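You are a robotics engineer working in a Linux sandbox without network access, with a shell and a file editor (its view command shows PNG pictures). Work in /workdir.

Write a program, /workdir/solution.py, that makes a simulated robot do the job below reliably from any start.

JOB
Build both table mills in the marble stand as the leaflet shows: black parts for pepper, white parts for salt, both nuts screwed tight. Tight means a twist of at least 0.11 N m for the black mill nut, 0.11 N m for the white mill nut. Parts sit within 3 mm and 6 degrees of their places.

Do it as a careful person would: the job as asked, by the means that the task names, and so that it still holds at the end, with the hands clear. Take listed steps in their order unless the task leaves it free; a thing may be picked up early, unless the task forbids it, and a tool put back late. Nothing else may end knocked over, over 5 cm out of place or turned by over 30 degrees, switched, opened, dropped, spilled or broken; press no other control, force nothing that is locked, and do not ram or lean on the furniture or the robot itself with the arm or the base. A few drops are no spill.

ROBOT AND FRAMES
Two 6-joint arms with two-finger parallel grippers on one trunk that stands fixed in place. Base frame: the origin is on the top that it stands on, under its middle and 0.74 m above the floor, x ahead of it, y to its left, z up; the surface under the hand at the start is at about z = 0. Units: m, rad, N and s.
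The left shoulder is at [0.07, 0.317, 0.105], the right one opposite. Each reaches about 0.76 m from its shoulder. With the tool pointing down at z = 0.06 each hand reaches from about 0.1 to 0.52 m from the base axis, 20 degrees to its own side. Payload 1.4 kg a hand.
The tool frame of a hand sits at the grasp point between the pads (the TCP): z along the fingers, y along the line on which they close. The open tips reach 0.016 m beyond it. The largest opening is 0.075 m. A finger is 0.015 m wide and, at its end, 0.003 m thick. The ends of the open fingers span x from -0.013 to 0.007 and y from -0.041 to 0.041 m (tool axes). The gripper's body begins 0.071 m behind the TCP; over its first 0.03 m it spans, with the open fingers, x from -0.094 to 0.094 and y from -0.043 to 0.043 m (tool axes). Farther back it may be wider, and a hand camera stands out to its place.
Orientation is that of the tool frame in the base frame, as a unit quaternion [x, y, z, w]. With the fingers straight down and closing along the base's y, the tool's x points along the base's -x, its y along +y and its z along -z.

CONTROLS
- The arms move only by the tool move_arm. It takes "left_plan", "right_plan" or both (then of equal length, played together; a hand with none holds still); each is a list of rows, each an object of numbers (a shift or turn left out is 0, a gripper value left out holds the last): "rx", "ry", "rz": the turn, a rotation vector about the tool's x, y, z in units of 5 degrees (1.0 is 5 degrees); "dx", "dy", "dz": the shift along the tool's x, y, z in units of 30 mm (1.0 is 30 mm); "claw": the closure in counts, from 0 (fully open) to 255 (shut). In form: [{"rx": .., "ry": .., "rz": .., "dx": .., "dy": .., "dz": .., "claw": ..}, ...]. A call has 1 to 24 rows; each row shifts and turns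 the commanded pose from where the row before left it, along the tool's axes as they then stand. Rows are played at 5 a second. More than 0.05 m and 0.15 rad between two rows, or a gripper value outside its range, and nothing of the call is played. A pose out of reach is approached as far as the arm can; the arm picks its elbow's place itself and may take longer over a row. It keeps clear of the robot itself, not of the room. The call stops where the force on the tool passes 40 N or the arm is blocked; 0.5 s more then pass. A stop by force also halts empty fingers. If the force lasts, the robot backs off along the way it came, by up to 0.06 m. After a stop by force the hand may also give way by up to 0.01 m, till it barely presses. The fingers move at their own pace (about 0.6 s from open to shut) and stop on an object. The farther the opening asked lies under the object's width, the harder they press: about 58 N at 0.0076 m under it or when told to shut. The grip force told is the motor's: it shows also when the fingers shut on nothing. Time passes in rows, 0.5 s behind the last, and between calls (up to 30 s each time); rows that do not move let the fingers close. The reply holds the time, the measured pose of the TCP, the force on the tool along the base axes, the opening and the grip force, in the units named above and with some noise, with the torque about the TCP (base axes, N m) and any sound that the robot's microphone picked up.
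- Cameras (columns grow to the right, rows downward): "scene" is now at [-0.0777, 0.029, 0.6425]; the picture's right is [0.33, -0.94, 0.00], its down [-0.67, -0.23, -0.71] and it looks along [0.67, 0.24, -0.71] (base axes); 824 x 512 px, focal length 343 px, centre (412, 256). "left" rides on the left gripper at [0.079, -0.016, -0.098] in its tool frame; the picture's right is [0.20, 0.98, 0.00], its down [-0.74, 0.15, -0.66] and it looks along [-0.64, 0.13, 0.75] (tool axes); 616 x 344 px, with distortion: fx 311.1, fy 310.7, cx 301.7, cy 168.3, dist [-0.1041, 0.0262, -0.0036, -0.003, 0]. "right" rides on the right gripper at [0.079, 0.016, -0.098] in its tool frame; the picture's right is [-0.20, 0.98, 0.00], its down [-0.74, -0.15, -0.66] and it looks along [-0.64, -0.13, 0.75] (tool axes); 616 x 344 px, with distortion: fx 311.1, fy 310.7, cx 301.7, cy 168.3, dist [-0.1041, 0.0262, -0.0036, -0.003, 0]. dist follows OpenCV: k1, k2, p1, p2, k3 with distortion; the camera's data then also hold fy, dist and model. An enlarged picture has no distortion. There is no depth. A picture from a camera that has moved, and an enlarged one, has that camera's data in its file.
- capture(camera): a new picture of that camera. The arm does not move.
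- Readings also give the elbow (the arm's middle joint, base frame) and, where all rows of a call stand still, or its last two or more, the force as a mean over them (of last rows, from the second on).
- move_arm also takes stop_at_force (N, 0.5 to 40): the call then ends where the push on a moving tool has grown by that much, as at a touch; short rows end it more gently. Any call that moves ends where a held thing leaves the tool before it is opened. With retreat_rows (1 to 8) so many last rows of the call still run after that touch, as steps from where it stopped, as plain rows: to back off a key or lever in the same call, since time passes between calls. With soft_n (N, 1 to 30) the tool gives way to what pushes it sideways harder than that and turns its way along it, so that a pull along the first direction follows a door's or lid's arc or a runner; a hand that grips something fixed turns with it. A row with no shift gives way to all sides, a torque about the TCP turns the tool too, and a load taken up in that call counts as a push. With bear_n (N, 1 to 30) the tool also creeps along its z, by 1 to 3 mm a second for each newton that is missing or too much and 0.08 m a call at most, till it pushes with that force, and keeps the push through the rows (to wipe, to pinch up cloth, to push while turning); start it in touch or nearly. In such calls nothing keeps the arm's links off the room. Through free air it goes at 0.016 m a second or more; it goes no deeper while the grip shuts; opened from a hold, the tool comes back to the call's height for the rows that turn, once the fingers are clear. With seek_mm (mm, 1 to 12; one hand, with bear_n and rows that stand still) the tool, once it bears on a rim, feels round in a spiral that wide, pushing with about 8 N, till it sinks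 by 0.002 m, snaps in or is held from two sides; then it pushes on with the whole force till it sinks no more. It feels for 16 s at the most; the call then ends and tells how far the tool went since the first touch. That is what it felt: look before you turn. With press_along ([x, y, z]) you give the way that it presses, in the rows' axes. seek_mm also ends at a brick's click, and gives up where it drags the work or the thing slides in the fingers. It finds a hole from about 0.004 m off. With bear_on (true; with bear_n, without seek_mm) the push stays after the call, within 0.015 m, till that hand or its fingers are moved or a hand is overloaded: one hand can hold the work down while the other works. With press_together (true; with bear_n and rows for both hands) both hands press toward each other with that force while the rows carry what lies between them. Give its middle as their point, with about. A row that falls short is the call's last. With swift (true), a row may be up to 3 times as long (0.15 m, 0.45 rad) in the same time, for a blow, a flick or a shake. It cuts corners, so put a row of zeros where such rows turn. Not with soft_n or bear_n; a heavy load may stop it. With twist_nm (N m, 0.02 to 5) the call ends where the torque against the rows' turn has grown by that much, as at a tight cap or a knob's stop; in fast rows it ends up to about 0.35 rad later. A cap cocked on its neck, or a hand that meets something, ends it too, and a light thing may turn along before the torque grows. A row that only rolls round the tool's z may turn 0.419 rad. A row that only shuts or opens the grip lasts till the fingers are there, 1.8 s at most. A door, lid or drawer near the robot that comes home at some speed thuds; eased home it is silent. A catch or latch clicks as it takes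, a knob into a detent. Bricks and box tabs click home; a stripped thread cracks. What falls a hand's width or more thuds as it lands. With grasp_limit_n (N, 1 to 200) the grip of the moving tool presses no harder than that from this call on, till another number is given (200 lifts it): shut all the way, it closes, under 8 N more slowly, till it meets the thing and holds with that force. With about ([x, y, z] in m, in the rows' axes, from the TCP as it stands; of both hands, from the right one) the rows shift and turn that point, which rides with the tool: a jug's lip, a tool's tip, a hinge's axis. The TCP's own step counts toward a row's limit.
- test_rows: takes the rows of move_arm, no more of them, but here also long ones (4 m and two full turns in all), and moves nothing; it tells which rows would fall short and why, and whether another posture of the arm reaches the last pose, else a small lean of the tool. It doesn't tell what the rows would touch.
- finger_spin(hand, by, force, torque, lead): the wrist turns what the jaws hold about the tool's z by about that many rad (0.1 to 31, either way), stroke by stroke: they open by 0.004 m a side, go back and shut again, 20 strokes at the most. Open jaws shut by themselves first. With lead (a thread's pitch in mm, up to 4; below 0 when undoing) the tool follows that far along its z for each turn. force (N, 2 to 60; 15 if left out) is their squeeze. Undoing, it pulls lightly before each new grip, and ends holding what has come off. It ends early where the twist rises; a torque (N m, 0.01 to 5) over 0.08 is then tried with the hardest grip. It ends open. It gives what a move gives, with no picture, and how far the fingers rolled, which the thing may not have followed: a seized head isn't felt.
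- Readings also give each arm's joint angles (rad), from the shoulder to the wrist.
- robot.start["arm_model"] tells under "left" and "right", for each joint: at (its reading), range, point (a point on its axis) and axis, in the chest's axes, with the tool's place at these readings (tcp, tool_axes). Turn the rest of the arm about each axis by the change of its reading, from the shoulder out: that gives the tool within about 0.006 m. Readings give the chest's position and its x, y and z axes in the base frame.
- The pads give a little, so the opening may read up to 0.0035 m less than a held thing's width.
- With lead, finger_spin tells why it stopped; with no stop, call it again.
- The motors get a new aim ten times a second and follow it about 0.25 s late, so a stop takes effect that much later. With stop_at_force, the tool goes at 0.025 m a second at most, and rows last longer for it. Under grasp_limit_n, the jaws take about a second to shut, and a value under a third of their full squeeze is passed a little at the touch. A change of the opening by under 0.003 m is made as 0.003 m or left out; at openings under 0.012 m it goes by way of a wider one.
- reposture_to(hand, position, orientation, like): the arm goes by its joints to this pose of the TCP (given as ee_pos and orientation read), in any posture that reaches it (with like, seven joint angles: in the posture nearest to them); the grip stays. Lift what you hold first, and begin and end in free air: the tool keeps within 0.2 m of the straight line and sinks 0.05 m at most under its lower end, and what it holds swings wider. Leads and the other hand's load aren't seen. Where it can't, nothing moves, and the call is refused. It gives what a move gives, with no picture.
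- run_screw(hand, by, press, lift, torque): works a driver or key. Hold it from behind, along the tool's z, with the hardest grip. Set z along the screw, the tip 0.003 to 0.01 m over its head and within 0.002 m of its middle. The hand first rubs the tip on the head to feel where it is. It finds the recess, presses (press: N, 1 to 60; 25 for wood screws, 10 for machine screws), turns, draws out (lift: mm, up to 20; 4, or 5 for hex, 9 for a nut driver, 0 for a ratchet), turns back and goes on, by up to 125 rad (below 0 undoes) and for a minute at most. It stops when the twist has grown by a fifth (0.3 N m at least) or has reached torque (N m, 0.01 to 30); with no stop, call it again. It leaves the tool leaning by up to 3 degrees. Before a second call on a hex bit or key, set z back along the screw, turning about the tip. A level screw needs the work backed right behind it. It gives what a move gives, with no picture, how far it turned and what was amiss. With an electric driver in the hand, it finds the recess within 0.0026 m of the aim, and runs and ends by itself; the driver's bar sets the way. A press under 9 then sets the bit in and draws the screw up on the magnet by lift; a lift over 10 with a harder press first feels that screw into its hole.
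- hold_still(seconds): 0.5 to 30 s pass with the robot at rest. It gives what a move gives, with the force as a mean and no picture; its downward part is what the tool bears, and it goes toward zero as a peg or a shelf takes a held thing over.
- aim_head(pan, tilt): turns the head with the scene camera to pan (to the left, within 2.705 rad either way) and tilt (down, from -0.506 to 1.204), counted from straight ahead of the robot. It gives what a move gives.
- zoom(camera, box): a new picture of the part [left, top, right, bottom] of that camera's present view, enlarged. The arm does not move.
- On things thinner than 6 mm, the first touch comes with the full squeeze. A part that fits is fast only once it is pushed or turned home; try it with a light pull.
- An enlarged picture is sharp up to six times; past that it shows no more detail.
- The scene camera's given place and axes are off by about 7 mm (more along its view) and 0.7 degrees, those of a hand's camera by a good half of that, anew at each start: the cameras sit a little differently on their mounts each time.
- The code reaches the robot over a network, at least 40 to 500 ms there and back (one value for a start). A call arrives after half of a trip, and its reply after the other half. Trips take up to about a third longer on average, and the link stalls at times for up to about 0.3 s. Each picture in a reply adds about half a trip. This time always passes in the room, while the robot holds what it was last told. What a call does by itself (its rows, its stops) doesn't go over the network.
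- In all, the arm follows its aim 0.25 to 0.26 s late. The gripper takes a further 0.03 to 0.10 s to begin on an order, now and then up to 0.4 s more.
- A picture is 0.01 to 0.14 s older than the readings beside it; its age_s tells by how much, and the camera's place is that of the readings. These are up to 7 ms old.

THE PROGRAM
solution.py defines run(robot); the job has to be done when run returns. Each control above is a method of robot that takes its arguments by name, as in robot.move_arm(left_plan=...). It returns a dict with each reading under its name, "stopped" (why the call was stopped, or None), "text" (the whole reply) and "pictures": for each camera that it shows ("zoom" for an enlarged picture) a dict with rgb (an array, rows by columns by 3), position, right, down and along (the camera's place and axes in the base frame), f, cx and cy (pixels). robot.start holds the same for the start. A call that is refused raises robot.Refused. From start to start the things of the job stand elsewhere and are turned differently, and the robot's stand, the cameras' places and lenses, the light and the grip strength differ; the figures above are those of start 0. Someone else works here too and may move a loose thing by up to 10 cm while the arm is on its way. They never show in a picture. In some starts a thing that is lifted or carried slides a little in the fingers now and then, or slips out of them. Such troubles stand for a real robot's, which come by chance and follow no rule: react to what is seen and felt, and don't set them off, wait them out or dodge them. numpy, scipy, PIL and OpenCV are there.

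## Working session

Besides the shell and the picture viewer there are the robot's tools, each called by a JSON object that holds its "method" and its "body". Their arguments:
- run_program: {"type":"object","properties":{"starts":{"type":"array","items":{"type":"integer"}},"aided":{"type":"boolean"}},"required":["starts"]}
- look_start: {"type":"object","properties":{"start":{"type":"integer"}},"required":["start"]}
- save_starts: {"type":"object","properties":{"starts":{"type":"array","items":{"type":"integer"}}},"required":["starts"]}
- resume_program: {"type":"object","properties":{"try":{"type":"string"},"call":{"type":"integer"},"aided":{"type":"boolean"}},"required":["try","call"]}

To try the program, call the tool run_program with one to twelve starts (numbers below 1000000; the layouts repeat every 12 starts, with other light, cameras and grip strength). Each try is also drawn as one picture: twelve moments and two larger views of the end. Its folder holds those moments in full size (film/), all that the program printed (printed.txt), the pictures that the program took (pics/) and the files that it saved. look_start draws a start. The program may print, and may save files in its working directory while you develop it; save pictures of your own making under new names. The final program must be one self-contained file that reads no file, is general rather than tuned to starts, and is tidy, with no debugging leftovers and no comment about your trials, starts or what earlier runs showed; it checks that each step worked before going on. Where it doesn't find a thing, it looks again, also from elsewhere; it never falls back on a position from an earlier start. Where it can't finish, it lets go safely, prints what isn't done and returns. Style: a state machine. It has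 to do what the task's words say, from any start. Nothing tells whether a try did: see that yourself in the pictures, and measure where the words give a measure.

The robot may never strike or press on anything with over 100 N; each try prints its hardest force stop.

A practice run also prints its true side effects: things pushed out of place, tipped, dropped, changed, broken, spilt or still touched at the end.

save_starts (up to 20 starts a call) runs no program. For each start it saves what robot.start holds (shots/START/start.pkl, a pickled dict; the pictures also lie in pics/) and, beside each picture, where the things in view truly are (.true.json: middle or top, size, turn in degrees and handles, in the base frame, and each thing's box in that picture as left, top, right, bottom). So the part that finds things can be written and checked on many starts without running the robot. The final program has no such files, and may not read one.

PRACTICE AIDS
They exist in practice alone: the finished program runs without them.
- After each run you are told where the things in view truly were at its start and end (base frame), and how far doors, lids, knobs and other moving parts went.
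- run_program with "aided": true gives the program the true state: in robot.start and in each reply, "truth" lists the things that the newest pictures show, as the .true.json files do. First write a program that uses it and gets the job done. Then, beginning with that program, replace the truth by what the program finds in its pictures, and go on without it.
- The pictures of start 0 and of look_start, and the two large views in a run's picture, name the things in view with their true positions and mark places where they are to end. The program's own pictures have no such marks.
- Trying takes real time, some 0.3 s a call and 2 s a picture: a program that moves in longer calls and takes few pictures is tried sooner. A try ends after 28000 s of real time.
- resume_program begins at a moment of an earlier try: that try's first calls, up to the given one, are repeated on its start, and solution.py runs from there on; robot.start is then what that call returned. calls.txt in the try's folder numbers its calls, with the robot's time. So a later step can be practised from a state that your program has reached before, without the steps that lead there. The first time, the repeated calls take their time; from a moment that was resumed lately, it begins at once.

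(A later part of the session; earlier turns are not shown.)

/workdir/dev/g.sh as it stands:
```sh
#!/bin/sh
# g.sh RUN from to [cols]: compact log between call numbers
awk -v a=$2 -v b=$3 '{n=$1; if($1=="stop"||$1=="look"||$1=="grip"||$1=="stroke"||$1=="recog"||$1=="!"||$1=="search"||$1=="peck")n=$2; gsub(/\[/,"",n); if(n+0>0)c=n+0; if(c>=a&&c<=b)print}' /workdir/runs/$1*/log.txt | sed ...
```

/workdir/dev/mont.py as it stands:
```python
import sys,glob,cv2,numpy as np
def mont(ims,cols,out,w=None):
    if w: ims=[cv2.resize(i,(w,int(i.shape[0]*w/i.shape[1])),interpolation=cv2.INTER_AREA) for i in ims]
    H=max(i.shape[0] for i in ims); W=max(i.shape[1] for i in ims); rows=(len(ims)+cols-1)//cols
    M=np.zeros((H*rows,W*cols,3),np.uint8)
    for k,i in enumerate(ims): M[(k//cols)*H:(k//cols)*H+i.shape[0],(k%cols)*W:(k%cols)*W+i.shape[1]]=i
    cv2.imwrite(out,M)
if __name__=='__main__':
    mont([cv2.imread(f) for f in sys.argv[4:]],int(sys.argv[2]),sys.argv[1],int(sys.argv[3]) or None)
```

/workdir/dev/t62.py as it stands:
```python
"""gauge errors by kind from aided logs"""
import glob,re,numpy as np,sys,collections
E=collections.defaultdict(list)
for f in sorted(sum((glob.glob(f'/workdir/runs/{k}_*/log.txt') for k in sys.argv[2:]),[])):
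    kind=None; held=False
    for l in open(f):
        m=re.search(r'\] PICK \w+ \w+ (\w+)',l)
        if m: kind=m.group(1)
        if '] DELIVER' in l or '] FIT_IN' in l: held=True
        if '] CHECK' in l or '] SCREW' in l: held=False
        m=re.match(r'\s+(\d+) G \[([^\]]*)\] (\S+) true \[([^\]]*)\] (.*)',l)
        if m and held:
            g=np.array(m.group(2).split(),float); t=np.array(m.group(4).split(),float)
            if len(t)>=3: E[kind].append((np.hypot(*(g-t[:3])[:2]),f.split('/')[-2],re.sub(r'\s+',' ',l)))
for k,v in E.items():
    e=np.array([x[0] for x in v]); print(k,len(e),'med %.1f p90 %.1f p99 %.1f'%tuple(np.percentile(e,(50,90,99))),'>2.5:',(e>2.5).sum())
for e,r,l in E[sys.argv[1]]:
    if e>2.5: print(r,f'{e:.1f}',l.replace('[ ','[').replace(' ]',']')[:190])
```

```bash
cd /workdir/dev; cat p8_pick.py
```

```text
# ---------------------------------------------------------------------------------- picking and putting down

# How high over a part's underside the fingertips take it.
HOLDS = {"jar": 0.076, "spring": 0.011, "ring": 0.012, "cone": 0.009, "crown": 0.025, "nut": 0.005}
# The tilts from which a part rights itself.
TOPPLES = {"jar": 0.25, "spring": 0.55, "ring": 0.8, "cone": 0.5, "crown": 0.65, "nut": 0.8}
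GRIP_FORCE = 30
# Heights of a part's underside over the well's floor: where it may catch on its way in, each with the
# play that it has there; and where it is let go.
GATES = {"jar": [(0.014, 1.2 * MM)], "spring": [(0.148, 1.5 * MM), (0.140, 0.7 * MM)],
         "ring": [(0.148, 4 * MM), (0.102, 0.95 * MM)], "cone": [(0.148, 1.5 * MM), (0.140, 0.6 * MM)],
         "crown": [(0.148, 4 * MM), (0.103, 1.2 * MM), (0.096, 0.7 * MM)], "nut": [(0.149, 1.2 * MM)]}
HOVERS = {kind: gates[0][0] + 0.025 for kind, gates in GATES.items()}
RELEASES = {"jar": 0.0, "spring": 0.112, "ring": 0.096, "cone": 0.120, "crown": 0.090, "nut": 0.146}


class Gone(Trouble):
    """A part is not where it was thought to be."""


def table_leans(kind, hold):
    """The leans at which the hand can stand a part on the table that it holds at this height of it."""
    return np.arange(-0.5, 0.62 + 7.5 * (hold if kind == "jar" else SHAPES[kind].height / 2), 0.05)


def holds_on(thing):
    """The stretches of a part's height where the fingertips may take it; None for taking it by its ends."""
    height = thing.shape.height
    if thing.lying and thing.kind == "jar":
        return [(0.03, 0.078), (0.122, 0.138)]      # its body and its shaft
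    if thing.lying:
        return [(height / 2,) * 2] + [None] * (thing.kind != "spring")
    return [(HOLDS[thing.kind] if thing.upright else height - HOLDS["nut" if height < 0.03 else thing.kind],) * 2]


def borne_out(fit, least):
    """Whether a close look shows the part. A spring's outline is faint, but its coils are full of detail."""
    if fit.shape is SHAPES["spring"]:
        return fit.score > least - 0.1 and fit.detail().mean() > (0.4 if fit.score > least + 0.1 else 0.8)
    return fit.score > least


def lies_after_all(fit):
    """Whether a close look shows a spring lying with one end toward the camera; from afar it seems to stand."""
    middle = fit.pose.on_axis(fit.shape.height / 2)
    axis = unit((middle - fit.view.eye) * vec(1, 1, 0))
    lying = Pose.along(middle - axis * fit.shape.height / 2, axis)
    return Fit(fit.view, fit.shape, lying, 0.003, vec(0.05, 0.05, 0.3), fit.screens).run().score > fit.score + 0.12


class Grasp:
    """How an arm is to get at a part: with the tool at `pose` to grip it, or to push it from there by `stroke`.

    The hand takes its first look from `back` behind that pose.
    """

    def __init__(self, arm, thing, pose, opening, back, stroke=None):
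        self.arm, self.thing, self.pose, self.opening, self.back, self.stroke = arm, thing, pose, opening, back, stroke

    def goal(self):
        """The tool's pose in the arm's readings, going by where this arm last saw the part."""
        return self.thing.sightings.get(self.arm, self.thing.pose) * self.thing.pose.inverse() * self.pose

    def allowed(self, margin=0.0):
        """Whether the robot would make this grasp's moves, even if the part lay off by the margin."""
        self.arm.open(self.opening)
        goal = self.goal()
        shifts = [-goal.axis * self.back * t for t in (1, 0.5, 0)] + [level(angle) * margin for angle in TURNS[::6]]
        shifts += [UP * 0.03] if self.stroke is None else [self.stroke / 2, self.stroke]
        return self.arm.reaches([goal.shifted(shift) for shift in shifts])


class Picker:
    """Takes parts off the table and puts them down again."""

    STROKES = (0.055, 0.085, 0.12)      # of a push

    def __init__(self, crew):
        self.crew, self.world = crew, crew.world
        self.whim = 0.0     # how much chance has a say in its choices, so that a failure does not repeat itself

    def explore(self, rate, low, high, count):
        """Rates random points of a box, then more around the cheapest; gives the best free ones of unlike tool axes.

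        `rate` takes an array for each of the box's sides; it gives arrays: cost, whether free, tool axes, and more.
        """
        points = self.crew.chance.uniform(low, high, (count, len(low)))
        ratings = rate(*points.T)
        for spread in (0.05, 0.02):
            seeds = points[np.argsort(ratings[0])[:25]].repeat(12, axis=0)
            more = np.clip(self.crew.chance.normal(seeds, spread * np.subtract(high, low)), low, high)
            points, ratings = np.vstack([points, more]), [np.concatenate(pair) for pair in zip(ratings, rate(*more.T))]
        cost, free, R, *rest = ratings
        free, chosen = np.nonzero(free)[0], []
        while len(free) and len(chosen) < 30:
            best = free[np.argmin(cost[free])]
            chosen.append([values[best] for values in (cost, R, *rest)])
            free = free[norm((R[free] - R[best]).reshape(-1, 9)) > 0.2]
        return chosen

    def leans_over(self, mill, kind, leans):
        """Which of these leans leave the left hand enough ways to bring a part over its mill."""
        steps = np.arange(0.1, 0.71, 0.05)
        R = pointing(*grid(TURNS, steps))
        tips = mill.well + UP * (HOLDS[kind] + HOVERS[kind])
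        slack = self.crew.left.chain.solve(tips - R @ TIPS, R)[1].reshape(len(TURNS), -1)
        return np.interp(leans, steps, (slack > 0.15).sum(axis=0), left=0, right=0) >= (7 if kind == "nut" else 3)

    def planner_for(self, arm, thing, opening):
        """A planner for work at this part, and the height of what the part rests on.

        The robot's own limits go by the arm's readings, so they are shifted by as much as these are off there.
        """
        floor = max(thing.pose.point(thing.shape.corners)[:, 2].min(), 0.0)
        under = [slab for slab, least in ((BOARD, 0.005), (STAND, 0.02)) if floor > least]
        planner = self.crew.planner(arm, opening, without=[thing] + under)
        off = thing.middle - thing.middle_for(arm)
        planner.chain = Chain(arm.chain.side, off)
        planner.solids += [(shape, pose.shifted(off)) for shape, pose in World.KEEP_OUT if arm in thing.sightings]
        return planner, floor

    @staticmethod
    def unseen(arm, thing, p, R, solids):
        """For each pose of the tool, the share of the part that is hidden from the hand's camera."""
        eyes = p + R @ arm.camera.place
        solids = [(shape, pose) for shape, pose in solids if shape.gap(pose, thing.middle[None])[0] < 0.2]
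        points = thing.middle + circle(0, 0, 0.003, thing.shape.radius + 0.003)[:40:10]
        return np.mean([any_hides(solids, eyes, point) for point in points], axis=0)

    def grasps(self, arm, thing, mill, holds, cramped):
        """This arm's best free grasps, as (cost, Grasp); each fits the part in or serves toward that.

        For a `cramped` place, the fingers open less, the hand may lean any way and it comes nearer for its first look.
        """
        shape, kind, axis = thing.shape, thing.kind, thing.pose.axis
        endwise, holds = holds is None, holds or (shape.height / 2,) * 2
        width, tall = shape.height if endwise else shape.width_at(holds[0]), kind == "jar" and thing.upright
        opening, back = min(width + (0.012 if cramped else 0.02), WIDEST), 0.055 if cramped and not tall else 0.08
        planner, floor = self.planner_for(arm, thing, opening)
        by_shaft, screens = bool(width < shape.radius), planner.solids
        planner.solids = screens + [(JAR_BODY, thing.pose)] * by_shaft

        def rate(yaw, lean, side, hold):
            R = pointing(bearing(axis) + np.pi * ((yaw > 0) + endwise / 2) if thing.lying else yaw, lean, side)
            depth = (shape.radius - 0.001 - 0.008 * np.abs(np.sin(lean))) / np.cos(lean)
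            depth = np.clip(depth, 0, 0.012) * thing.lying
            tips = thing.pose.p + axis * hold[:, None] + R[..., 2] * depth[:, None]
            if thing.upright:
                cost = np.abs(lean - 0.35) + 1.5 * ~(self.leans_over(mill, kind, lean) & (arm is self.crew.left))
            elif endwise:
                cost = 4 + np.abs(lean - 0.3)
            else:
                up = -np.einsum("nij,i->nj", R, axis)
                wanted = np.arctan2(up[:, 0], up[:, 2])[:, None] + np.pi * np.arange(1 + shape.reversible)
                tilt = vec(*(np.abs(wrap(row[:, None] - table_leans(kind, height))).min()
                             for row, height in zip(wanted, hold)))
                cost = 3 * tilt + 1.5 * (tilt > TOPPLES[kind]) + by_shaft
                cost += 0.6 * (thing.lying & shape.reversible & (lean < 0))
            lower_tip = tips[:, 2] - floor - opening / 2 * np.abs(np.sin(side))
            p = tips + UP * np.maximum(0.003 * cramped - lower_tip, 0)[:, None] - R @ TIPS
            ways = [p - R[..., 2] * back * t for t in np.linspace(0, 1, 5)] + [p + UP * 0.03]
            q, slack, room = planner.judge(np.stack(ways, axis=1), R[:, None], floor)
            cost += planner.discomfort(slack, room) + 0.25 * np.abs(q[:, 0, 5]) + 3 * np.abs(side) + 0.5 * cramped
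            cost += sum(1.5 * np.exp(-norm((R - other).reshape(-1, 9)) ** 2) for other in thing.shunned)
            free = room > -0.003
            cost[free] += 2 * sum(self.unseen(arm, thing, ways[k][free], R[free], screens) for k in (0, 4))
            return cost, free, R, p

        least = 0.5 if tall else -0.8 if cramped else 0.1 if thing.upright else -0.5
        most, sway = (0.8, 0.5 * (not tall)) if cramped else (0.65, 0.0)
        low, high = (-np.pi, least, -sway, holds[0]), (np.pi, most, sway, holds[1])
        found = self.explore(rate, low, high, 2400 if cramped else 400)
        return [(cost, Grasp(arm, thing, Pose(p, R), opening, back)) for cost, R, p in found]

    def awkwardness(self, points):
        """How far these points lie from where a hand works best."""
        return np.min([np.abs(norm(points - arm.chain.base) - 0.33) for arm in self.crew.arms], axis=0)

    def push_offs(self, arm, thing):
        """This arm's best pushes with shut fingers that get a part more into the open, as (cost, Grasp)."""
        planner, floor = self.planner_for(arm, thing, 0.0)
        strokes = np.array([level(angle) * length for angle in TURNS for length in self.STROKES])
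        body = thing.pose.point(filling(thing.shape)[:, :3])
        centre = thing.pose.on_axis(min(thing.shape.height / 2, 0.045))
        paths = body + (strokes[:, None] * np.linspace(0, 1, 10)[:, None])[:, :, None]
        space = clearance(planner.solids, paths, 0.003, most=0.06)
        useful = (space.min(axis=1) > min(space[0, 0], 0.002) - 0.002) & (space[:, -1] > min(space[0, 0] + 0.008, 0.05))
        useful &= self.awkwardness(centre + strokes) < max(self.awkwardness(centre) - 0.01, 0.17)
        strokes, space = strokes[useful], space[useful, -1]
        if not len(strokes):
            return []

        def rate(number, yaw, lean, side, gap, aside):
            number = np.minimum(number.astype(int), len(strokes) - 1)
            stroke, way, R = strokes[number], unit(strokes[number]), pointing(yaw, lean, side)
            gap = gap + ((centre - body) @ way.T).max(axis=0)
            behind = np.cross(UP, way) * aside[:, None] * thing.shape.radius - way * gap[:, None]
            p = at_height(centre, floor + 0.006) + behind - R @ TIPS
            stations = [p - R[..., 2] * back for back in (0.06, 0.04, 0.02)]
            stations += [p + stroke * t for t in np.linspace(0, 1, 6)]
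            q, slack, room = planner.judge(np.stack(stations, axis=1), R[:, None], floor)
            on_part = clearance([(thing.shape, thing.pose)], *planner.chain.balls(q[:, :4], planner.carried))
            free = (room > -0.003) & (on_part.min(axis=1) > 0)
            cost = planner.discomfort(slack, room) + 10 * ~free + 2 * np.abs(aside) + np.abs(side)
            cost += 10 * self.awkwardness(centre + stroke) - 40 * space[number] + 15 * norm(stroke)
            cost[free] += 4 * self.unseen(arm, thing, stations[0][free], R[free], planner.solids)
            return cost, free, R, p, stroke

        low, high = (0, -np.pi, -0.65, -0.95, 0.011, -0.4), (len(strokes), np.pi, 0.65, 0.95, 0.023, 0.4)
        found = self.explore(rate, low, high, 4000)
        return [(cost, Grasp(arm, thing, Pose(p, R), 0.0, 0.06, stroke)) for cost, R, p, stroke in found]

    def choose(self, things, mill):
        """The most promising grasp of one of these parts; a push if none is free or many failed; else None."""
        def rank(offer):
            cost, grasp = offer
            return cost + grasp.thing.tries - grasp.thing.score + self.whim * self.crew.chance.random()

        pairs = list(itertools.product(self.crew.arms, things))
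        grasps = (self.grasps(arm, thing, mill, holds, cramped)
                  for arm, thing in pairs for holds in holds_on(thing) for cramped in (False, True))
        pushes = (self.push_offs(arm, thing) for arm, thing in pairs)
        for offers in (pushes, grasps) if min(len(thing.shunned) for thing in things) % 4 == 3 else (grasps, pushes):
            offers = sorted(itertools.chain(*offers), key=rank)
            for margin, (_, grasp) in itertools.product((0.007, 0.002), offers[:50]):
                if grasp.allowed(margin):
                    return grasp
        return None

    def shove(self, grasp):
        """Pushes a part out of a place where no grasp gets at it."""
        arm, thing = grasp.arm, grasp.thing
        if not self.find(grasp):
            return
        start = grasp.goal()
        arm.settle(start.shifted(-start.axis * 0.03), 0.002)
        if not arm.slide(start, step=0.005, stop_at_force=12):
            arm.slide(start.shifted(grasp.stroke), step=0.004, stop_at_force=12)
        arm.slide(arm.pose.shifted(-arm.pose.axis * 0.06), step=0.01)
        self.world.replace(thing, Thing(thing.kind, thing.colour, thing.pose.shifted(0.7 * grasp.stroke)))

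    def look(self, arm, shape, guess, spread, tilt, others=()):
        view = arm.camera.look(guess.point(shape.corners), 1.5 * spread + 0.003)
        return Fit(view, shape, guess, spread, tilt, screens=arm.fingers() + list(others)).run()

    def furniture_by(self, thing, pose):
        """The furniture as placed for an arm that sees this part at this pose."""
        shift = pose.on_axis(thing.shape.height / 2) - thing.middle
        return [(shape, place.shifted(shift)) for shape, place in self.world.furniture()]

    def recognise(self, arm, thing):
        """Finds the part from where the hand waits; it may be of a like kind, or lie otherwise than was thought."""
        doubt, wire = 0.024 if thing.rough else 0.013, thing.kind == "spring"
        guess = thing.sightings.get(arm, thing.pose)
        view = arm.camera.look(guess.point(thing.shape.corners), 3 * doubt)
        spread = lopsided(thing.middle - view.eye, doubt / 2, doubt)
        first = Fit(view, thing.shape, guess, spread, 0.07, arm.fingers()).run(4)
        view = arm.camera.look(first.pose.point(thing.shape.corners), 0.012 + thing.shape.radius / 2)
        middle = first.pose.on_axis(thing.shape.height / 2)
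        screens = arm.fingers() + self.furniture_by(thing, first.pose)
        alike = next(kinds for kinds in Spot.KINDS.values() if thing.kind in kinds)
        kinds = {kind for kind, _ in self.world.wanted() if kind in alike}
        fits = [(thing.kind, Fit(view, thing.shape, first.pose, 0.003, 0.04, screens).run())]
        large, spread = thing.shape.radius > 0.02, lopsided(middle - view.eye, 0.005, 0.004)
        for lying in (False, True):
            if fits[0][1].score > (0.65 if large else 0.8) and lying and not thing.lying and not wire:
                break
            for kind in [thing.kind] if lying or large else sorted(kinds):
                for axis, height in stances(kind, lying):
                    point = view.on_plane(view.project(middle), middle[2] - thing.rest_height + height)
                    guess = Pose.along(point - axis * SHAPES[kind].height / 2, axis)
                    fit = Fit(view, SHAPES[kind], guess, spread, vec(0.07, 0.07, 0.2), screens)
                    fits.append((kind, fit.run(3 if wire else 1)))
        merits = np.array([fit.evidence + 0.04 * (abs(fit.pose.axis @ thing.pose.axis) > 0.9) for _, fit in fits])
        if wire:    # the right pose of a spring is the one that takes in all its coils
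            covered = np.array([fit.detail().sum() for _, fit in fits])
            merits += covered / (covered.max() + 1)
        self.fits = [fits[i] for i in np.argsort(-merits)]  #DBG
        kind, fit = fits[np.argmax(merits)]
        if fit.share < (0.45 if kind != "jar" else 0.3 if fit.score < 0.68 else 0.2) or not borne_out(fit, 0.55):
            raise Gone(f"the {thing} is not where it was seen")
        return Thing(kind, colour_of(fit, [thing.colour]), fit.pose, fit.score)

    def find(self, grasp):
        """Looks at the part from just behind the grasp, notes what it sees and tells whether the grasp still serves."""
        arm, thing = grasp.arm, grasp.thing
        thing.tries += 0.3
        thing.shunned.append(grasp.pose.R)
        arm.open(grasp.opening)
        goal = grasp.goal()
        self.crew.travel(arm, arm.chain.solve(goal.p - goal.axis * grasp.back, goal.R)[0])
        seen = self.recognise(arm, thing)
        axis = seen.pose.axis * (-1 if seen.shape.reversible and seen.pose.axis @ thing.pose.axis < 0 else 1)
        off, surprise = seen.middle - thing.middle, norm(seen.middle - thing.middle_for(arm))
        same = seen.label == thing.label and angle_between(axis, thing.pose.axis) < 0.4
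        if same and norm(off) < (0.015 if thing.rough else 0.06):
            thing.sightings[arm] = thing.pose.turned(turn_onto(thing.pose.axis, axis), thing.middle).shifted(off)
            return surprise < 0.028 and grasp.allowed()
        if seen.among(other for other in self.world.loose if other is not thing and other.colour == seen.colour):
            raise Gone(f"the {thing} was mistaken for the {seen}")
        self.world.replace(thing, seen)
        return False

    def pick(self, grasp):
        """Goes to the part and takes it; tells whether it did."""
        arm, thing = grasp.arm, grasp.thing
        if not self.find(grasp):
            return False
        thing.opening = grasp.opening
        pose = thing.sightings.pop(arm)
        self.close_in(arm, thing, pose, grasp.pose.inverse() * thing.pose, self.furniture_by(thing, pose))
        self.world.loose.remove(thing)
        arm.slide(arm.pose.shifted(UP * 0.03), step=0.008)
        arm.check_load()
        arm.review_grip()
        return True

    def close_in(self, arm, thing, pose, grip, screens):
        """Steers the open hand, by its camera, until the part lies in it as `grip` says, and shuts it."""
        for back in (0.035, 0.012, 0.0, 0.0, 0.0):
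            goal, far = pose * grip.inverse(), back > 0.02
            station = goal.shifted(-goal.axis * back)
            touched = arm.slide(station, step=0.008 if back else 0.004, stop_at_force=None if far else 12)
            fit = self.look(arm, thing.shape, pose, 0.005 if far else 0.003, 0.02, screens)
            if thing.kind == "spring" and thing.upright and lies_after_all(fit):
                raise Trouble(f"the {thing} does not stand as it seemed to")
            if borne_out(fit, 0.45):
                pose = fit.pose
            elif far or touched or not borne_out(fit, 0.3):
                raise Trouble(f"the {thing} was lost from sight")
            miss = norm(arm.pose.local(pose.on_axis(thing.shape.height / 2)) - grip.on_axis(thing.shape.height / 2))
            if not back and miss < (0.003 if touched or thing.shape.radius > 0.02 else 0.0013):
                break
        if miss > 0.005:
            raise Trouble(f"the fingers did not get round the {thing}")
        arm.take(thing, pose, GRIP_FORCE)

    def resting_place(self, arm):
        """The tool's pose that stands the held part, as upright as it can, on a free spot that suits the left hand.

        A part that is going to topple is turned so that the next grasp can stand it up.
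        """
        thing, world = arm.load, self.world
        shape, grip = thing.shape, arm.grip
        spots = np.stack(grid(np.arange(0.16, 0.5, 0.02), np.arange(-0.16, 0.6, 0.02), [0.012]), axis=1)
        reach = norm((spots - self.crew.left.chain.base)[:, :2])
        space = clearance(world.solids(), spots[:, None], shape.radius, most=0.07)
        merit = space - 0.2 * np.abs(reach - 0.33) - 0.05 * norm(spots - arm.pose.p)
        merit[(space < 0.02) | (reach < 0.2) | (reach > 0.5) | (norm(spots - arm.chain.base) > 0.58)] = -1
        order = np.argsort(-merit)[:60:3]
        leans = table_leans(thing.kind, grip.local(TIPS)[2])
        heights = pointing(0.0, leans)[:, 2] @ grip.axis
        leans = np.r_[leans[np.argsort(-(np.abs(heights) if shape.reversible else heights))[:4]], 0.3]
        number, yaw, lean = grid(order, TURNS[::2], leans)
        R = pointing(yaw, lean)
        axis = R @ grip.axis
        tilt = np.arccos(np.abs(axis[:, 2]) if shape.reversible else axis[:, 2])
        cost = 4 * tilt - 20 * merit[number] + self.whim * self.crew.chance.random(len(R))
        planner, topples = self.crew.planner(arm, thing.opening), tilt > TOPPLES[thing.kind]
        if topples.any():
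            tips, worries = spots[number[topples], None] + UP * np.c_[[0.02, 0.05]], []
            for turn, next_lean in ((0.0, -0.5), (np.pi, 0.65)):
                axes = pointing(bearing(axis[topples]) + turn, next_lean)[:, None]
                worries.append(planner.discomfort(*planner.judge(tips - axes @ TIPS, axes)[1:]))
            cost[topples] += 2 + 2 * np.minimum(np.minimum(*worries), 2)
        p = spots[number] - R @ grip.on_axis(shape.height / 2)
        p[:, 2] = -(grip.point(shape.corners) @ R[:, 2].T).min(axis=0)
        ways = np.stack([p, p + UP * 0.025, p - R[..., 2] * 0.06], axis=1)
        q, slack, room = planner.judge(ways, R[:, None])
        best = np.argmin(cost + planner.discomfort(slack, room) + 0.25 * np.abs(q[:, 0, 5]))
        if room[best] < 0:
            raise Trouble(f"there is no free spot for the {thing}")
        return Pose(p[best], R[best])

    def put_down(self, arm):
        """Stands the held part on the table; if it has turned in the fingers on the way, chooses its place anew."""
        thing = arm.load
        for _ in range(2):
            goal, grip = self.resting_place(arm), arm.grip
            self.crew.travel(arm, arm.chain.solve(goal.p + UP * 0.025, goal.R)[0])
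            arm.review_grip()
            if angle_between(grip.axis, arm.grip.axis) < 0.1:
                break
        arm.settle(goal.shifted(UP * 0.014), 0.002)
        arm.slide(goal.shifted(-UP * 0.016), step=0.002, stop_at_force=6)
        thing.pose = arm.pose * arm.grip
        arm.let_go()
        arm.slide(arm.pose.shifted(-arm.pose.axis * 0.06), step=0.01)
        self.world.replace(None, thing)
```

```bash
cd /workdir/dev; python t62.py spring 034 036 039 | cut -c1-230 | head -60; ls /workdir/runs | tr '\n' ' ' | cut -c1-1500; grep -n "def log" -A32 dbg.py
```

```text
jar 317 med 0.8 p90 1.6 p99 3.2 >2.5: 8
spring 432 med 0.9 p90 7.3 p99 117.5 >2.5: 87
ring 634 med 0.6 p90 1.7 p99 8.2 >2.5: 48
cone 316 med 0.8 p90 1.4 p99 2.5 >2.5: 4
crown 403 med 0.7 p90 1.4 p99 2.8 >2.5: 8
nut 327 med 0.8 p90 1.7 p99 2.9 >2.5: 7
034_start37 2.6  292 G [1.8 0.9 92.] 3.0 true [0. -1. 96. 0. 0.] l[0.3 -0.2 96.]0.72/0.77 r[0.8 1.2 91.]0.73/0.72 
034_start42 6.8  226 G [-2.5 0. 171.9] 3.4 true [-9. -2. 177. 3. 0.] l[-2.5 0. 171.9]0.74/0.65 r nopart e[-1.7 -0.6 175.8] 
034_start42 7.1  229 G [-2.3 0.2 171.9] 3.5 true [-9. -2. 177. 3. 0.] l[-2.3 0.2 171.9]0.76/0.63 r nopart e[-2.5 0. 171.9] 
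034_start42 3.9  239 G [-5.4 -0.5 174.4] 3.8 true [-9. -2. 177. 3. 0.] l[-2.6 -0.1 172.2]0.75/0.61 r nopart s[-8. -1.3 177.5]0.85/0.65 h0.56[-10.7 -1. 179.6] e[-2.2 0.2 171.9] 
034_start42 2.5  274 G [2.2 1.2 143.7] 0.7 true [0. 0. 142. 3. 0.] l[2.8 1.5 144.1]0.60/0.66 r[0.9 2.3 141.9]0.82/0.47 h0.61[7.3 2.8 136.5] s[3.6 1.4 140.3]0.85/0.63 h0.51[5.5 1.1 138.4] e[1.8 1.1 143.7] 
034_start42 3.0  279 G [1.7 0.4 144.7] 1.6 true [-1. -1. 142. 3. 0.] l[1.6 0.6 146.1]0.55/0.63 r[0.6 1.3 142.7]0.78/0.49 h0.61[7.7 2.1 137.7] s[2.7 0.4 141.1]0.87/0.60 h0.49[1.6 0.6 146.1] e[2.1 0.3 144.2] 
036_start39 9.1  205 G [-9.9 -2.8 149.4] 1.2 true [-1. -1. 141. 2. 0.] l[-6.3 -2.1 149.3]0.47/0.64 e[-8.8 -1.3 143.5] 
036_start39 2.6  223 G [-0.2 0.4 149.8] 0.7 true [2. -1. 148. 2. 3.] l[5.1 1.6 148.6]0.66/0.65 r[-1.6 0.9 147.4]0.92/0.63 h0.70[2. 1.4 145.1] e[6.6 1. 150.2] 
036_start39 3.2  235 G [-2. -1. 149.5] 1.8 true [1. -2. 148. 2. 3.] l[2.8 0.2 148.2]0.70/0.69 r[-3.1 -0.7 147.6]0.94/0.60 h0.74[0.6 -0.1 145.5] e[-0.7 0.8 149.4] 
036_start39 2.8  239 G [-1.1 0. 149.5] 0.8 true [-3. -2. 152. 3. 0.] l[-7.3 -3. 158.1]0.50/0.61 r[-3.1 0.3 146.]0.88/0.71 h0.67[0.3 0.8 143.7] e[-9.2 -2.4 153.] 
036_start39 2.9  243 G [-0. 1.1 151.1] 0.7 true [-2. -1. 154. 3. 0.] l[3.2 1.3 153.]0.73/0.67 r[-2.7 1. 146.9]0.78/0.73 h0.69[0.9 1.8 144.7] e[-0.8 1.7 152.2] 
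036_start39 2.9  247 G [-0.6 2.7 151.9] 0.7 true [-3. 1. 156. 3. 0.] l[3. 2.9 153.7]0.73/0.64 r[-3.1 2.7 147.9]0.86/0.74 h0.68[1. 3.6 145.7] e[-0.6 2.8 152.4] 
036_start39 3.1  267 G [5.1 -1.8 145.2] 2.3 true [8. -3. 147. 4. 4.] l[9.6 -0.7 144.4]0.70/0.56 r[3.2 -1.7 142.2]0.81/0.46 h0.72[6.9 -0.9 138.3] e[10. -0.7 144.] 
036_start39 2.9  279 G [6.4 -1.4 146.3] 3.2 true [4. -3. 148. 4. 0.] l[6.8 -1.7 148.4]0.77/0.64 r[3.3 -2.1 140.8]0.78/0.52 h0.68[3.7 -2.1 140.6] e[3.9 -1.7 146.6] 
036_start39 4.2  287 G [3.1 -3.1 148.1] 0.8 true [-1. -4. 147. 8. 4.] l[4.9 -2.7 147.8]0.75/0.65 r[1.9 -4.1 146.9]0.56/0.53 h0.65[2.4 -3.9 144.7] e[-0.3 -1.6 150.1] 
036_start39 5.2  291 G [4.2 -2.8 146.7] 1.3 true [-1. -3. 147. 7. 4.] l[4.9 -2.9 147.6]0.74/0.64 r[2. -4. 143.9]0.57/0.47 h0.63[3.1 -3.6 143.3] e[2.2 -2. 148.3] 
036_start39 6.0  295 G [4. -2.7 146.9] 1.3 true [-2. -2. 148. 7. 5.] l[5.1 -2.6 147.4]0.76/0.67 r[1.7 -3.9 144.]0.48/0.52 h0.63[2.6 -3.5 143.4] e[2.7 -1.9 146.9] 
036_start39 7.1  299 G [4.1 -2.6 146.7] 1.0 true [-3. -2. 148. 6. 5.] l[5.1 -2.6 147.6]0.75/0.63 r[2. -3.7 143.9]0.57/0.53 h0.62[2.6 -3.5 143.2] e[2.6 -2.4 147.1] 
036_start39 6.4  303 G [3.4 -2.7 147.2] 3.7 true [-3. -2. 148. 4. 5.] l[4.6 -2.6 147.9]0.75/0.64 r[1.4 -3.7 144.2]0.55/0.49 h0.63[1.9 -3.5 143.9] e[3.9 -1.4 146.3] 
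036_start39 5.9  307 G [3.7 -2.6 146.9] 2.2 true [-2. -1. 148. 6. 4.] l[4.7 -2.5 147.7]0.75/0.63 r[1.6 -3.5 144.]0.48/0.52 h0.65[2.4 -3.3 143.9] e[5.7 -2.1 146.4] 
036_start39 3.8  311 G [3.4 -2.7 147.5] 2.3 true [0. -1. 148. 6. 4.] l[4.7 -2.5 147.8]0.74/0.64 r[1.9 -3.5 145.7]0.56/0.51 h0.66[2.5 -3.2 143.5] e[4.5 -2.3 146.5] 
036_start39 77.5  367 G [0.9 -2.6 146.5] 2.6 true [75. 20. -12. 0. 0.] l[1.3 -2.9 146.1]0.75/0.42 r nopart 
036_start39 76.6  369 G [1.7 -2.4 145.6] 2.8 true [75. 20. -12. 0. 0.] l[5.2 -1.5 142.2]0.75/0.43 r nopart 
036_start39 78.7  405 G [-2.7 7.3 145.1] 2.6 true [75. 20. -12. 0. 0.] l[-4.9 7.5 147.3]0.74/0.46 r nopart 
036_start39 76.9  442 G [-0.2 4. 157.5] 2.4 true [75. 20. -12. 0. 0.] l[4.6 6. 153.1]0.75/0.44 r nopart 
036_start39 82.1  477 G [-5.1 1.9 90.4] 4.0 true [75. 20. -12. 0. 0.] l nopart r[-6.3 1.3 90.8]0.80/0.47 
036_start39 78.3  479 G [-1. 1.1 144.4] 3.0 true [75. 20. -12. 0. 0.] l[-3.8 0.3 147.3]0.78/0.46 r nopart 
036_start39 77.6  481 G [-0.3 1.3 143.4] 2.9 true [75. 20. -12. 0. 0.] l[-1. 1.2 144.4]0.77/0.46 r nopart 
036_start39 77.0  515 G [-0.3 3.8 156.2] 2.6 true [75. 20. -12. 0. 0.] l[3.9 5.6 152.4]0.74/0.44 r nopart 
036_start50 3.6  445 G [3. 2. 91.7] 2.6 true [0. 0. 96. 0. 0.] l[1.7 0.5 95.5]0.78/0.76 r[2.3 2.6 90.7]0.77/0.70 
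036_start54 5.7  282 G [0.6 2.3 173.1] 2.8 true [-5. 1. 177. 2. 0.] l[0.6 2.3 173.1]0.77/0.67 r nopart e[0.6 1.5 174.7] 
036_start54 8.3  308 G [-0.1 -8.3 141.3] 0.6 true [0. 0. 96. 0. 0.] l[-2. -9.3 142.6]0.79/0.46 r nopart 
036_start56 3.6  191 G [2.5 1.4 175.2] 0.7 true [-1. 2. 177. 6. 0.] l[2.5 1.4 175.2]0.71/0.66 r nopart e[1.1 -0. 172.9] 
036_start56 2.9  194 G [1.9 2. 175.5] 0.8 true [-1. 2. 177. 6. 0.] l[1.9 2. 175.5]0.69/0.65 r nopart e[2.5 1.4 175.2] 
039_start61 7.3  292 G [7.1 0.7 138.8] 4.7 true [0. -1. 143. 6. 0.] l[6.9 0.7 138.2]0.83/0.61 r nopart e[1.6 -0.4 143.4] 
039_start61 3.7  308 G [6.7 0.3 147.3] 5.4 true [3. 0. 147. 7. 5.] l[8.6 0.7 145.8]0.71/0.72 r nopart e[6.2 0.9 145.8] 
039_start61 2.6  316 G [1.6 0.3 141.8] 1.1 true [-1. 0. 142. 4. 0.] l[1.4 0.2 141.9]0.82/0.65 r[1.6 -0.2 141.8]0.80/0.50 h0.80[0.1 -0.4 138.6] e[-2.6 -0.7 143.8] 
039_start66 2.8  258 G [-0.2 3.7 176.7] 2.0 true [-3. 4. 176. 2. 0.] l[0.9 3.7 175.]0.63/0.59 r[0.4 3.9 177.5]0.80/0.63 h0.75[4.2 3.6 173.] e[1.5 1.7 174.1] 
039_start66 3.4  262 G [-1.7 1.2 158.6] 1.1 true [-5. 2. 158. 1. 0.] l[-0.4 1.1 157.4]0.68/0.58 r[-1.5 1.5 159.]0.78/0.49 h0.72[1.7 1.2 154.5] e[-2.3 1.5 158.9] 
039_start66 3.1  266 G [-0.9 0.8 154.8] 1.2 true [-4. 1. 154. 2. 0.] l[0.4 0.7 153.6]0.70/0.64 r[-0.7 1.4 155.2]0.70/0.41 h0.68[2.8 1.1 150.9] e[-1.1 0.6 155.2] 
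039_start66 4.7  270 G [1.7 0.5 151.1] 1.1 true [-3. 1. 154. 2. 0.] l[1.5 0.6 152.8]0.69/0.60 r[-0.4 0.6 148.2]0.73/0.43 h0.53[3.2 0.3 145.1] e[-0.3 -0.2 153.7] 
039_start66 4.3  274 G [0.3 -2.5 150.7] 1.3 true [-4. -2. 154. 2. 0.] l[1.3 -2.6 151.4]0.69/0.53 r[-0.9 -2. 149.]0.69/0.50 h0.63[2.9 -2.3 145.7] e[1.7 -0.8 152.2] 
039_start66 5.5  278 G [2.3 -1.3 151.5] 1.5 true [-3. 0. 157. 2. 0.] l[3. -1.3 153.6]0.69/0.57 r[-0.2 -1.8 148.1]0.76/0.51 h0.66[5.5 -2.3 141.9] e[0.6 -1.4 153.3] 
039_start66 4.7  282 G [-1.3 1.6 152.2] 0.3 true [-6. 2. 156. 2. 0.] l[-0.4 1.6 154.3]0.69/0.62 r nopart e[-1.3 0.6 150.3] 
039_start66 6.9  286 G [0.9 0.8 152.] 0.8 true [-6. 1. 157. 2. 0.] l[-1. 1. 155.]0.69/0.63 r[-1.8 1.3 147.8]0.78/0.40 h0.51[3.2 1. 147.5] e[-0.9 0.4 152.6] 
039_start66 6.0  290 G [-1. -0.1 143.5] 1.9 true [-7. 0. 148. 2. 0.] l[-2.5 0.1 146.3]0.69/0.63 r[-3.9 0.5 139.1]0.66/0.40 h0.52[2.2 0.1 138.6] e[-0.1 0.2 143.4] 
039_start66 8.0  295 G [0. 0.4 135.7] 51.8 true [-8. 1. 146. 19. 2.] l[-0.7 0.6 137.9]0.69/0.62 r nopart e[2.1 0.6 140.] 
039_start66 7.7  299 G [-4.4 0.6 129.2] 51.6 true [-12. 2. 140. 18. 0.] l[-5.1 0.8 131.3]0.65/0.55 r nopart e[-8.2 1.2 130.2] 
039_start66 5.6  304 G [-3.4 0.4 86.6] 0.6 true [-9. 1. 96. 0. 0.] l[-7.3 0.5 93.2]0.75/0.73 
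039_start66 7.8  308 G [-1.5 3.1 137.1] 0.2 true [-9. 1. 96. 0. 0.] l[-4.1 3.3 140.1]0.71/0.46 r nopart 
039_start66 8.6  310 G [-0.6 2.9 136.3] 0.2 true [-9. 1. 96. 0. 0.] l[-1.5 3.2 137.4]0.72/0.51 r nopart 
039_start66 4.2  392 G [-7.9 -3.2 99.3] 0.4 true [-11. -6. 97. 59. 0.] l[-3.8 -4.1 95.8]0.69/0.45 r[-9.4 -3.5 99.1]0.70/0.48 
039_start66 9.4  396 G [-1.8 -7.8 133.6] 0.6 true [-11. -6. 97. 59. 0.] l[-2.7 -8.6 134.]0.69/0.45 r nopart 
039_start66 4.9  434 G [-6.5 -0.5 95.4] 1.2 true [-10. -4. 97. 64. 0.] l[-3.7 -1.2 91.4]0.69/0.44 r[-7.6 -0.6 95.4]0.70/0.50 
002_start0 003_start3 004_start3 005_start0 006_start0 007_start0 008_start0 009_start0 010_start0 011_start0 012_start0 013_start12 013_start13 013_start14 013_start15 013_start16 013_start17 013_start18 013_start19 013_start20 013_start21 013_start22 013_start23 014_start0 015_start0 016_start0 017_start1 017_start3 018_start0 018_start1 018_start3 018_start5 019_start1 019_start3 020_start2 020_start4 020_start6 020_start8 021_start11 021_start2 021_start7 021_start9 022_start9 023_start2 024_start2 025_start10 025_start2 025_start9 026_start9 027_start0 027_start1 027_start2 027_start6 028_start2 029_start0 030_start12 030_start15 030_start16 030_start17 030_start19 030_start20 031_start27 031_start28 031_start29 031_start31 032_start36 032_start38 033_start28 034_start37 034_start39 034_start40 034_start41 034_start42 034_start43 034_start44 034_start45 034_start46 034_start47 035_start47 036_start39 036_start47 036_start48 036_start49 036_start50 036_start54 036_start56 036_start57 036_start58 037_start57 038_start21 038_start9 039_start61 039_start62 039_start63 039_start64 039_start66 039_start68 039_start69 039_start71 040_start66 041_start62 042_start100 042_start101 042_start102 042_start103 042_start104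 042_start105 042_start106 042_start107 043_start107 044_start107 045_start107 046_start108 046_start109 046_start110 046_start111 046_start112 046_start113 046_start114 046_start115 046_start116 047_start109 
76:def log(self,camera,base,part):
77-    hand=self.__dict__.pop('hand',None)
78-    if base: draw(base.view,[base,part and (part if part.view is base.view else None)] if hand is None else [base,part,hand],f'{camera.name} {self.kind} {base.score:.2f} {part.score if part else 0:.2f}')
79-    self.txt=getattr(self,'txt','')
80-    if base and part:
81-        p=base.pose.inverse()*part.pose
82-        self.txt+=f' {camera.name[0]}{p.on_axis(self.part.height/2)*1000-UP*self.part.height*500}{base.score:.2f}/{part.score:.2f}'
83-        if hand: self.txt+=f' h{hand.score:.2f}{(base.pose.local(part.guess.on_axis(self.part.height/2))-UP*self.part.height/2)*1000}'
84-    elif base: self.txt+=f' {camera.name[0]} nopart'
85-    t=true_rel(self)
86-    if t is not None: self.tr=t
87-Gauge.log=log
88-@wrap_method(Gauge,'read')
89-def _(old,self,resting=None):
90-    self.txt=''; self.tr=None; e=self.expected() if resting is None else None
91-    p=old(self,resting)
92-    if e: self.txt+=f' e{e.on_axis(self.part.height/2)*1000-UP*self.part.height*500}'
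93-    if OPT['verbose']: print('     ',NC[0],'G',p.on_axis(self.part.height/2)*1000-UP*self.part.height*500,f'{np.degrees(angle_between(p.axis,UP)):.1f}','true',self.tr,self.txt)
94-    return p
95-@wrap_method(Picker,'recognise')
96-def _(old,self,arm,thing):
97-    try: return old(self,arm,thing)
98-    finally:
99-        F=self.fits
100-        draw(F[0][1].view,[F[0][1]],f'recog {F[0][0]} {F[0][1].score:.2f}')
101-        print('    recog',NC[0],' '.join(f"{k}{f.pose.axis[2]:+.1f}:{f.score:.2f}/{f.evidence:.2f}" for k,f in F[:4]),'pale',round(F[0][1].paleness(),2),'det',round(F[0][1].detail().mean(),2),'off',(F[0][1].pose.on_axis(F[0][1].shape.height/2)-thing.middle)*1000)
102-@wrap_method(Picker,'look')
103-def _(old,self,arm,shape,guess,*a,**k):
104-    f=old(self,arm,shape,guess,*a,**k); draw(f.view,[f],f'look {f.score:.2f}')
105-    if OPT['verbose']: print('      look',NC[0],f'{f.score:.2f} d{f.detail().mean():.1f}',arm.pose.local(f.pose.p)*1000)
106-    return f
107-@wrap_method(Arm,'review_grip')
108-def _(old,self,*a):
```

```bash
cd /workdir/dev; sh g.sh 039_start66 225 270 190; ls ../runs/039_start66/ov | awk -F_ '{print $1}' | tr '\n' ' ' | cut -c1-600; cat ovs.py; sed -n 1,75p dbg.py
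```

```text
[236 t234 cpu47] PICK left steel spring [247.1 98.1 17.] lean 0.35 side 0.0 open 0.033 hold 0.011
 recog 239 spring+1.0:0.70/0.68 spring+1.0:0.70/0.68 spring-0.1:0.61/0.58 spring+0.0:0.39/0.34 pale 1.07 det 1.25 off [-2. -1.3 -5.5]
 look 242 0.65 d1.2 [0.3 -3.1 59.7]
 look 244 0.63 d1.1 [1.9 0.9 37.2]
 look 246 0.61 d1.1 [2.4 0.2 27.]
 grip 249 [2.4 -0. 27.] -> [0.5 1.2 24.6] [-0.3 -0. -0.9] w 0.0117 0.6
[249 t262 cpu49] DELIVER
 258 G [-0.2 3.7 176.7] 2.0 true [-3. 4. 176. 2. 0.] l[0.9 3.7 175.]0.63/0.59 r[0.4 3.9 177.5]0.80/0.63 h0.75[4.2 3.6 173.] e[1.5 1.7 174.1]
 262 G [-1.7 1.2 158.6] 1.1 true [-5. 2. 158. 1. 0.] l[-0.4 1.1 157.4]0.68/0.58 r[-1.5 1.5 159.]0.78/0.49 h0.72[1.7 1.2 154.5] e[-2.3 1.5 158.9]
 266 G [-0.9 0.8 154.8] 1.2 true [-4. 1. 154. 2. 0.] l[0.4 0.7 153.6]0.70/0.64 r[-0.7 1.4 155.2]0.70/0.41 h0.68[2.8 1.1 150.9] e[-1.1 0.6 155.2]
 270 G [1.7 0.5 151.1] 1.1 true [-3. 1. 154. 2. 0.] l[1.5 0.6 152.8]0.69/0.60 r[-0.4 0.6 148.2]0.73/0.43 h0.53[3.2 0.3 145.1] e[-0.3 -0.2 153.7]
0043 0046 0048 0050 0053 0057 0060 0063 0065 0066 0067 0069 0070 0071 0073 0074 0075 0077 0078 0079 0083 0084 0091 0094 0096 0098 0101 0105 0108 0111 0113 0114 0115 0117 0118 0119 0121 0122 0123 0125 0126 0127 0131 0132 0140 0143 0145 0147 0149 0152 0158 0158 0161 0164 0164 0165 0168 0168 0169 0172 0172 0173 0176 0176 0177 0180 0180 0181 0185 0186 0193 0196 0198 0200 0202 0204 0207 0239 0242 0244 0246 0249 0255 0255 0258 0261 0261 0262 0265 0265 0266 0269 0269 0270 0273 0273 0274 0277 0277 0278 0281 0281 0282 0285 0285 0286 0289 0289 0290 0294 0294 0295 0298 0298 0299 0303 0305 0308 0309 0310 
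import sys,glob,cv2,os
from mont import mont
run,cols,w=sys.argv[1],int(sys.argv[2]),int(sys.argv[3]); sel=[]
F=sorted(glob.glob(f'/workdir/runs/{run}*/ov/*.jpg'),key=lambda f:int(f.split('_')[-1][:-4]))
for a in sys.argv[4:]:
    lo,hi=(a.split('-')*2)[:2]
    sel+=[f for f in F if int(lo)<=int(os.path.basename(f)[:4])<=int(hi)]
mont([cv2.imread(f) for f in sel],cols,'/tmp/a.png',w or None)
"""dev hooks: prints states, fits and truth; saves overlays."""
import time, pickle, numpy as np, cv2, mill, traceback, os
from mill import *
np.set_printoptions(precision=1,suppress=True,linewidth=190)
import builtins
LOGF=open('log.txt','w')
def print(*a,**k): builtins.print(*a,**k,file=LOGF,flush=True)
mill.print=print
REF=[]; T={}; LINK=[None]; NC=[0]; PIC=[0]; OPT=dict(overlay=True,pkl=False,verbose=True)
NAME={'peppercorn jar':('jar','black'),'rock salt jar':('jar','white')}
def kc(o):
    n=o['name'].split()
    if o['name'] in NAME: return NAME[o['name']]
    if n[-1] in STEPS and 'thumb' not in n: return n[-1],'steel' if n[-1] in STEEL else n[0]
_call=Link.call
def call(self,control,**a):
    LINK[0]=self; NC[0]+=1
    if NC[0]>OPT.get('cap',1e9): raise RuntimeError('cap')
    r=_call(self,control,**a)
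    if control=='test_rows': T['why']=r['text']
    if control in('zoom','capture'):
        T['last']=r.get('truth')
        if 'all' in T: T['all'].update({(o['name'],tuple(np.round(o['centre'],2))):o for o in r.get('truth') or []})
    elif control!='test_rows' and any(w in r.get('text','') for w in('reach','meet','thud','crack','click')):
        print('   !',NC[0],[l for l in r['text'].split('\n') if any(w in l for w in('reach','meet','thud','crack','click'))])
    if control=='move_arm' and r.get('stopped') and OPT['verbose']:
        h='left' if 'left_plan' in a else 'right'
        print('      stop',NC[0],r['stopped'][11:].replace('(left hand)','')[:34],np.array(r[h+'_wrist_force']))
    return r
Link.call=call
def now(): return f"[{NC[0]} t{LINK[0].readings.get('time',0):.0f} cpu{time.process_time():.0f}]" if LINK[0] else '[]'
def draw(view,fits,txt):
    if not OPT['overlay']: return
    im=(255*(view.rgb[:,:,::-1]/255.)**(1/1.4)).astype(np.uint8).copy()
    for k,f in enumerate(fits):
        if f is None: continue
        for u in view.project(f.edges(f.pose)[0]):
            x,y=int(round(u[0])),int(round(u[1]))
            if 0<=x<im.shape[1]-1 and 0<=y<im.shape[0]-1: im[y:y+2,x:x+2]=[(0,255,0),(255,0,255),(0,255,255)][k%3]
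    cv2.putText(im,f'{NC[0]} {txt}',(4,14),0,.5,(255,255,0)); os.makedirs('ov',exist_ok=True); cv2.imwrite(f'ov/{NC[0]:04d}_{PIC[0]}.jpg',im,[cv2.IMWRITE_JPEG_QUALITY,88]); PIC[0]+=1
    if OPT['pkl']: pickle.dump(dict(rgb=view.rgb.astype(np.uint8),eye=view.eye,axes=view.axes,f=view.f,centre=view.centre,truth=T.get('last'),poses=[f and (f.guess.p,f.guess.R,f.pose.p,f.pose.R) for f in fits],txt=txt),open(f'ov/{NC[0]:04d}_{PIC[0]-1}.pkl','wb'))
def wrap_method(cls,name):
    def deco(f):
        old=getattr(cls,name)
        def new(self,*a,**k): return f(old,self,*a,**k)
        new.__name__=name; setattr(cls,name,new)
    return deco
for st in 'wake survey choose search pick deliver fit_in check regrip screw inspect recover give_up'.split():
    @wrap_method(Job,st)
    def _(old,self,st=st):
        if st not in('choose','fit_in','check'): print(now(),st.upper(),*( [(g:=self.grasp).arm.name,g.thing,g.thing.middle*1000,'lying' if g.thing.lying else '' if g.thing.upright else 'upside', 'lean',round(np.arcsin(-g.pose.R[2,0]),2),'side',round(np.arcsin(g.pose.R[2,1]),2),'open',round(g.opening,3),'hold',round(g.thing.pose.local(g.pose.point(TIPS))[2],3)] if st=='pick' else []))
        r=old(self)
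        if st in('survey','search'):
            w=self.world
            print('    stand',w.stand.p[:2]*1000,np.degrees(bearing(w.stand.R[:,0])).round(),'lack',less(w.wanted(),w.loose),'clutter',len(w.clutter),' '.join(f"{t.kind[:2]}{t.colour[0]}{t.score:.2f}{'' if t.upright else 'L' if t.lying else 'U'}" for t in w.loose))
        return r
def true_rel(g):
    L=T.get('last')
    if not L: return None
    jars=[o for o in L if kc(o)==('jar',g.mill.colour)]
    parts=[o for o in L if kc(o) and kc(o)[0]==g.kind]
    if g.kind=='jar':
        st=[o for o in L if o['name']=='marble mill stand']
        if not st or not jars: return None
        S=Pose(at_height(st[0]['centre'],0),rot(UP*np.radians(st[0]['yaw'])))
        W=min((S.point(w*vec(1,s,1)) for w in WELLS for s in(1,-1)),key=lambda w:norm(w-g.mill.well))
        return np.r_[(np.array(jars[0]['centre'])-W-UP*.074)*1000,jars[0]['tilt']]
    if not jars or not parts: return None
    j=np.array(jars[0]['centre']); o=min(parts,key=lambda o:norm(np.array(o['centre'])-j-UP*.08))
    return np.r_[(np.array(o['centre'])-j+UP*(.074-g.part.height/2))*1000,o['tilt'],jars[0]['tilt']]
@wrap_method(Gauge,'find_mill')
def _(old,self,camera,expected):
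    r=old(self,camera,expected)
    if r is None: print('      no mill in',camera.name,NC[0])
    return r
```

```bash
cd /workdir/dev; python ovs.py 039_start66 3 616 246 249 255-262
```

```text
(no output)
```

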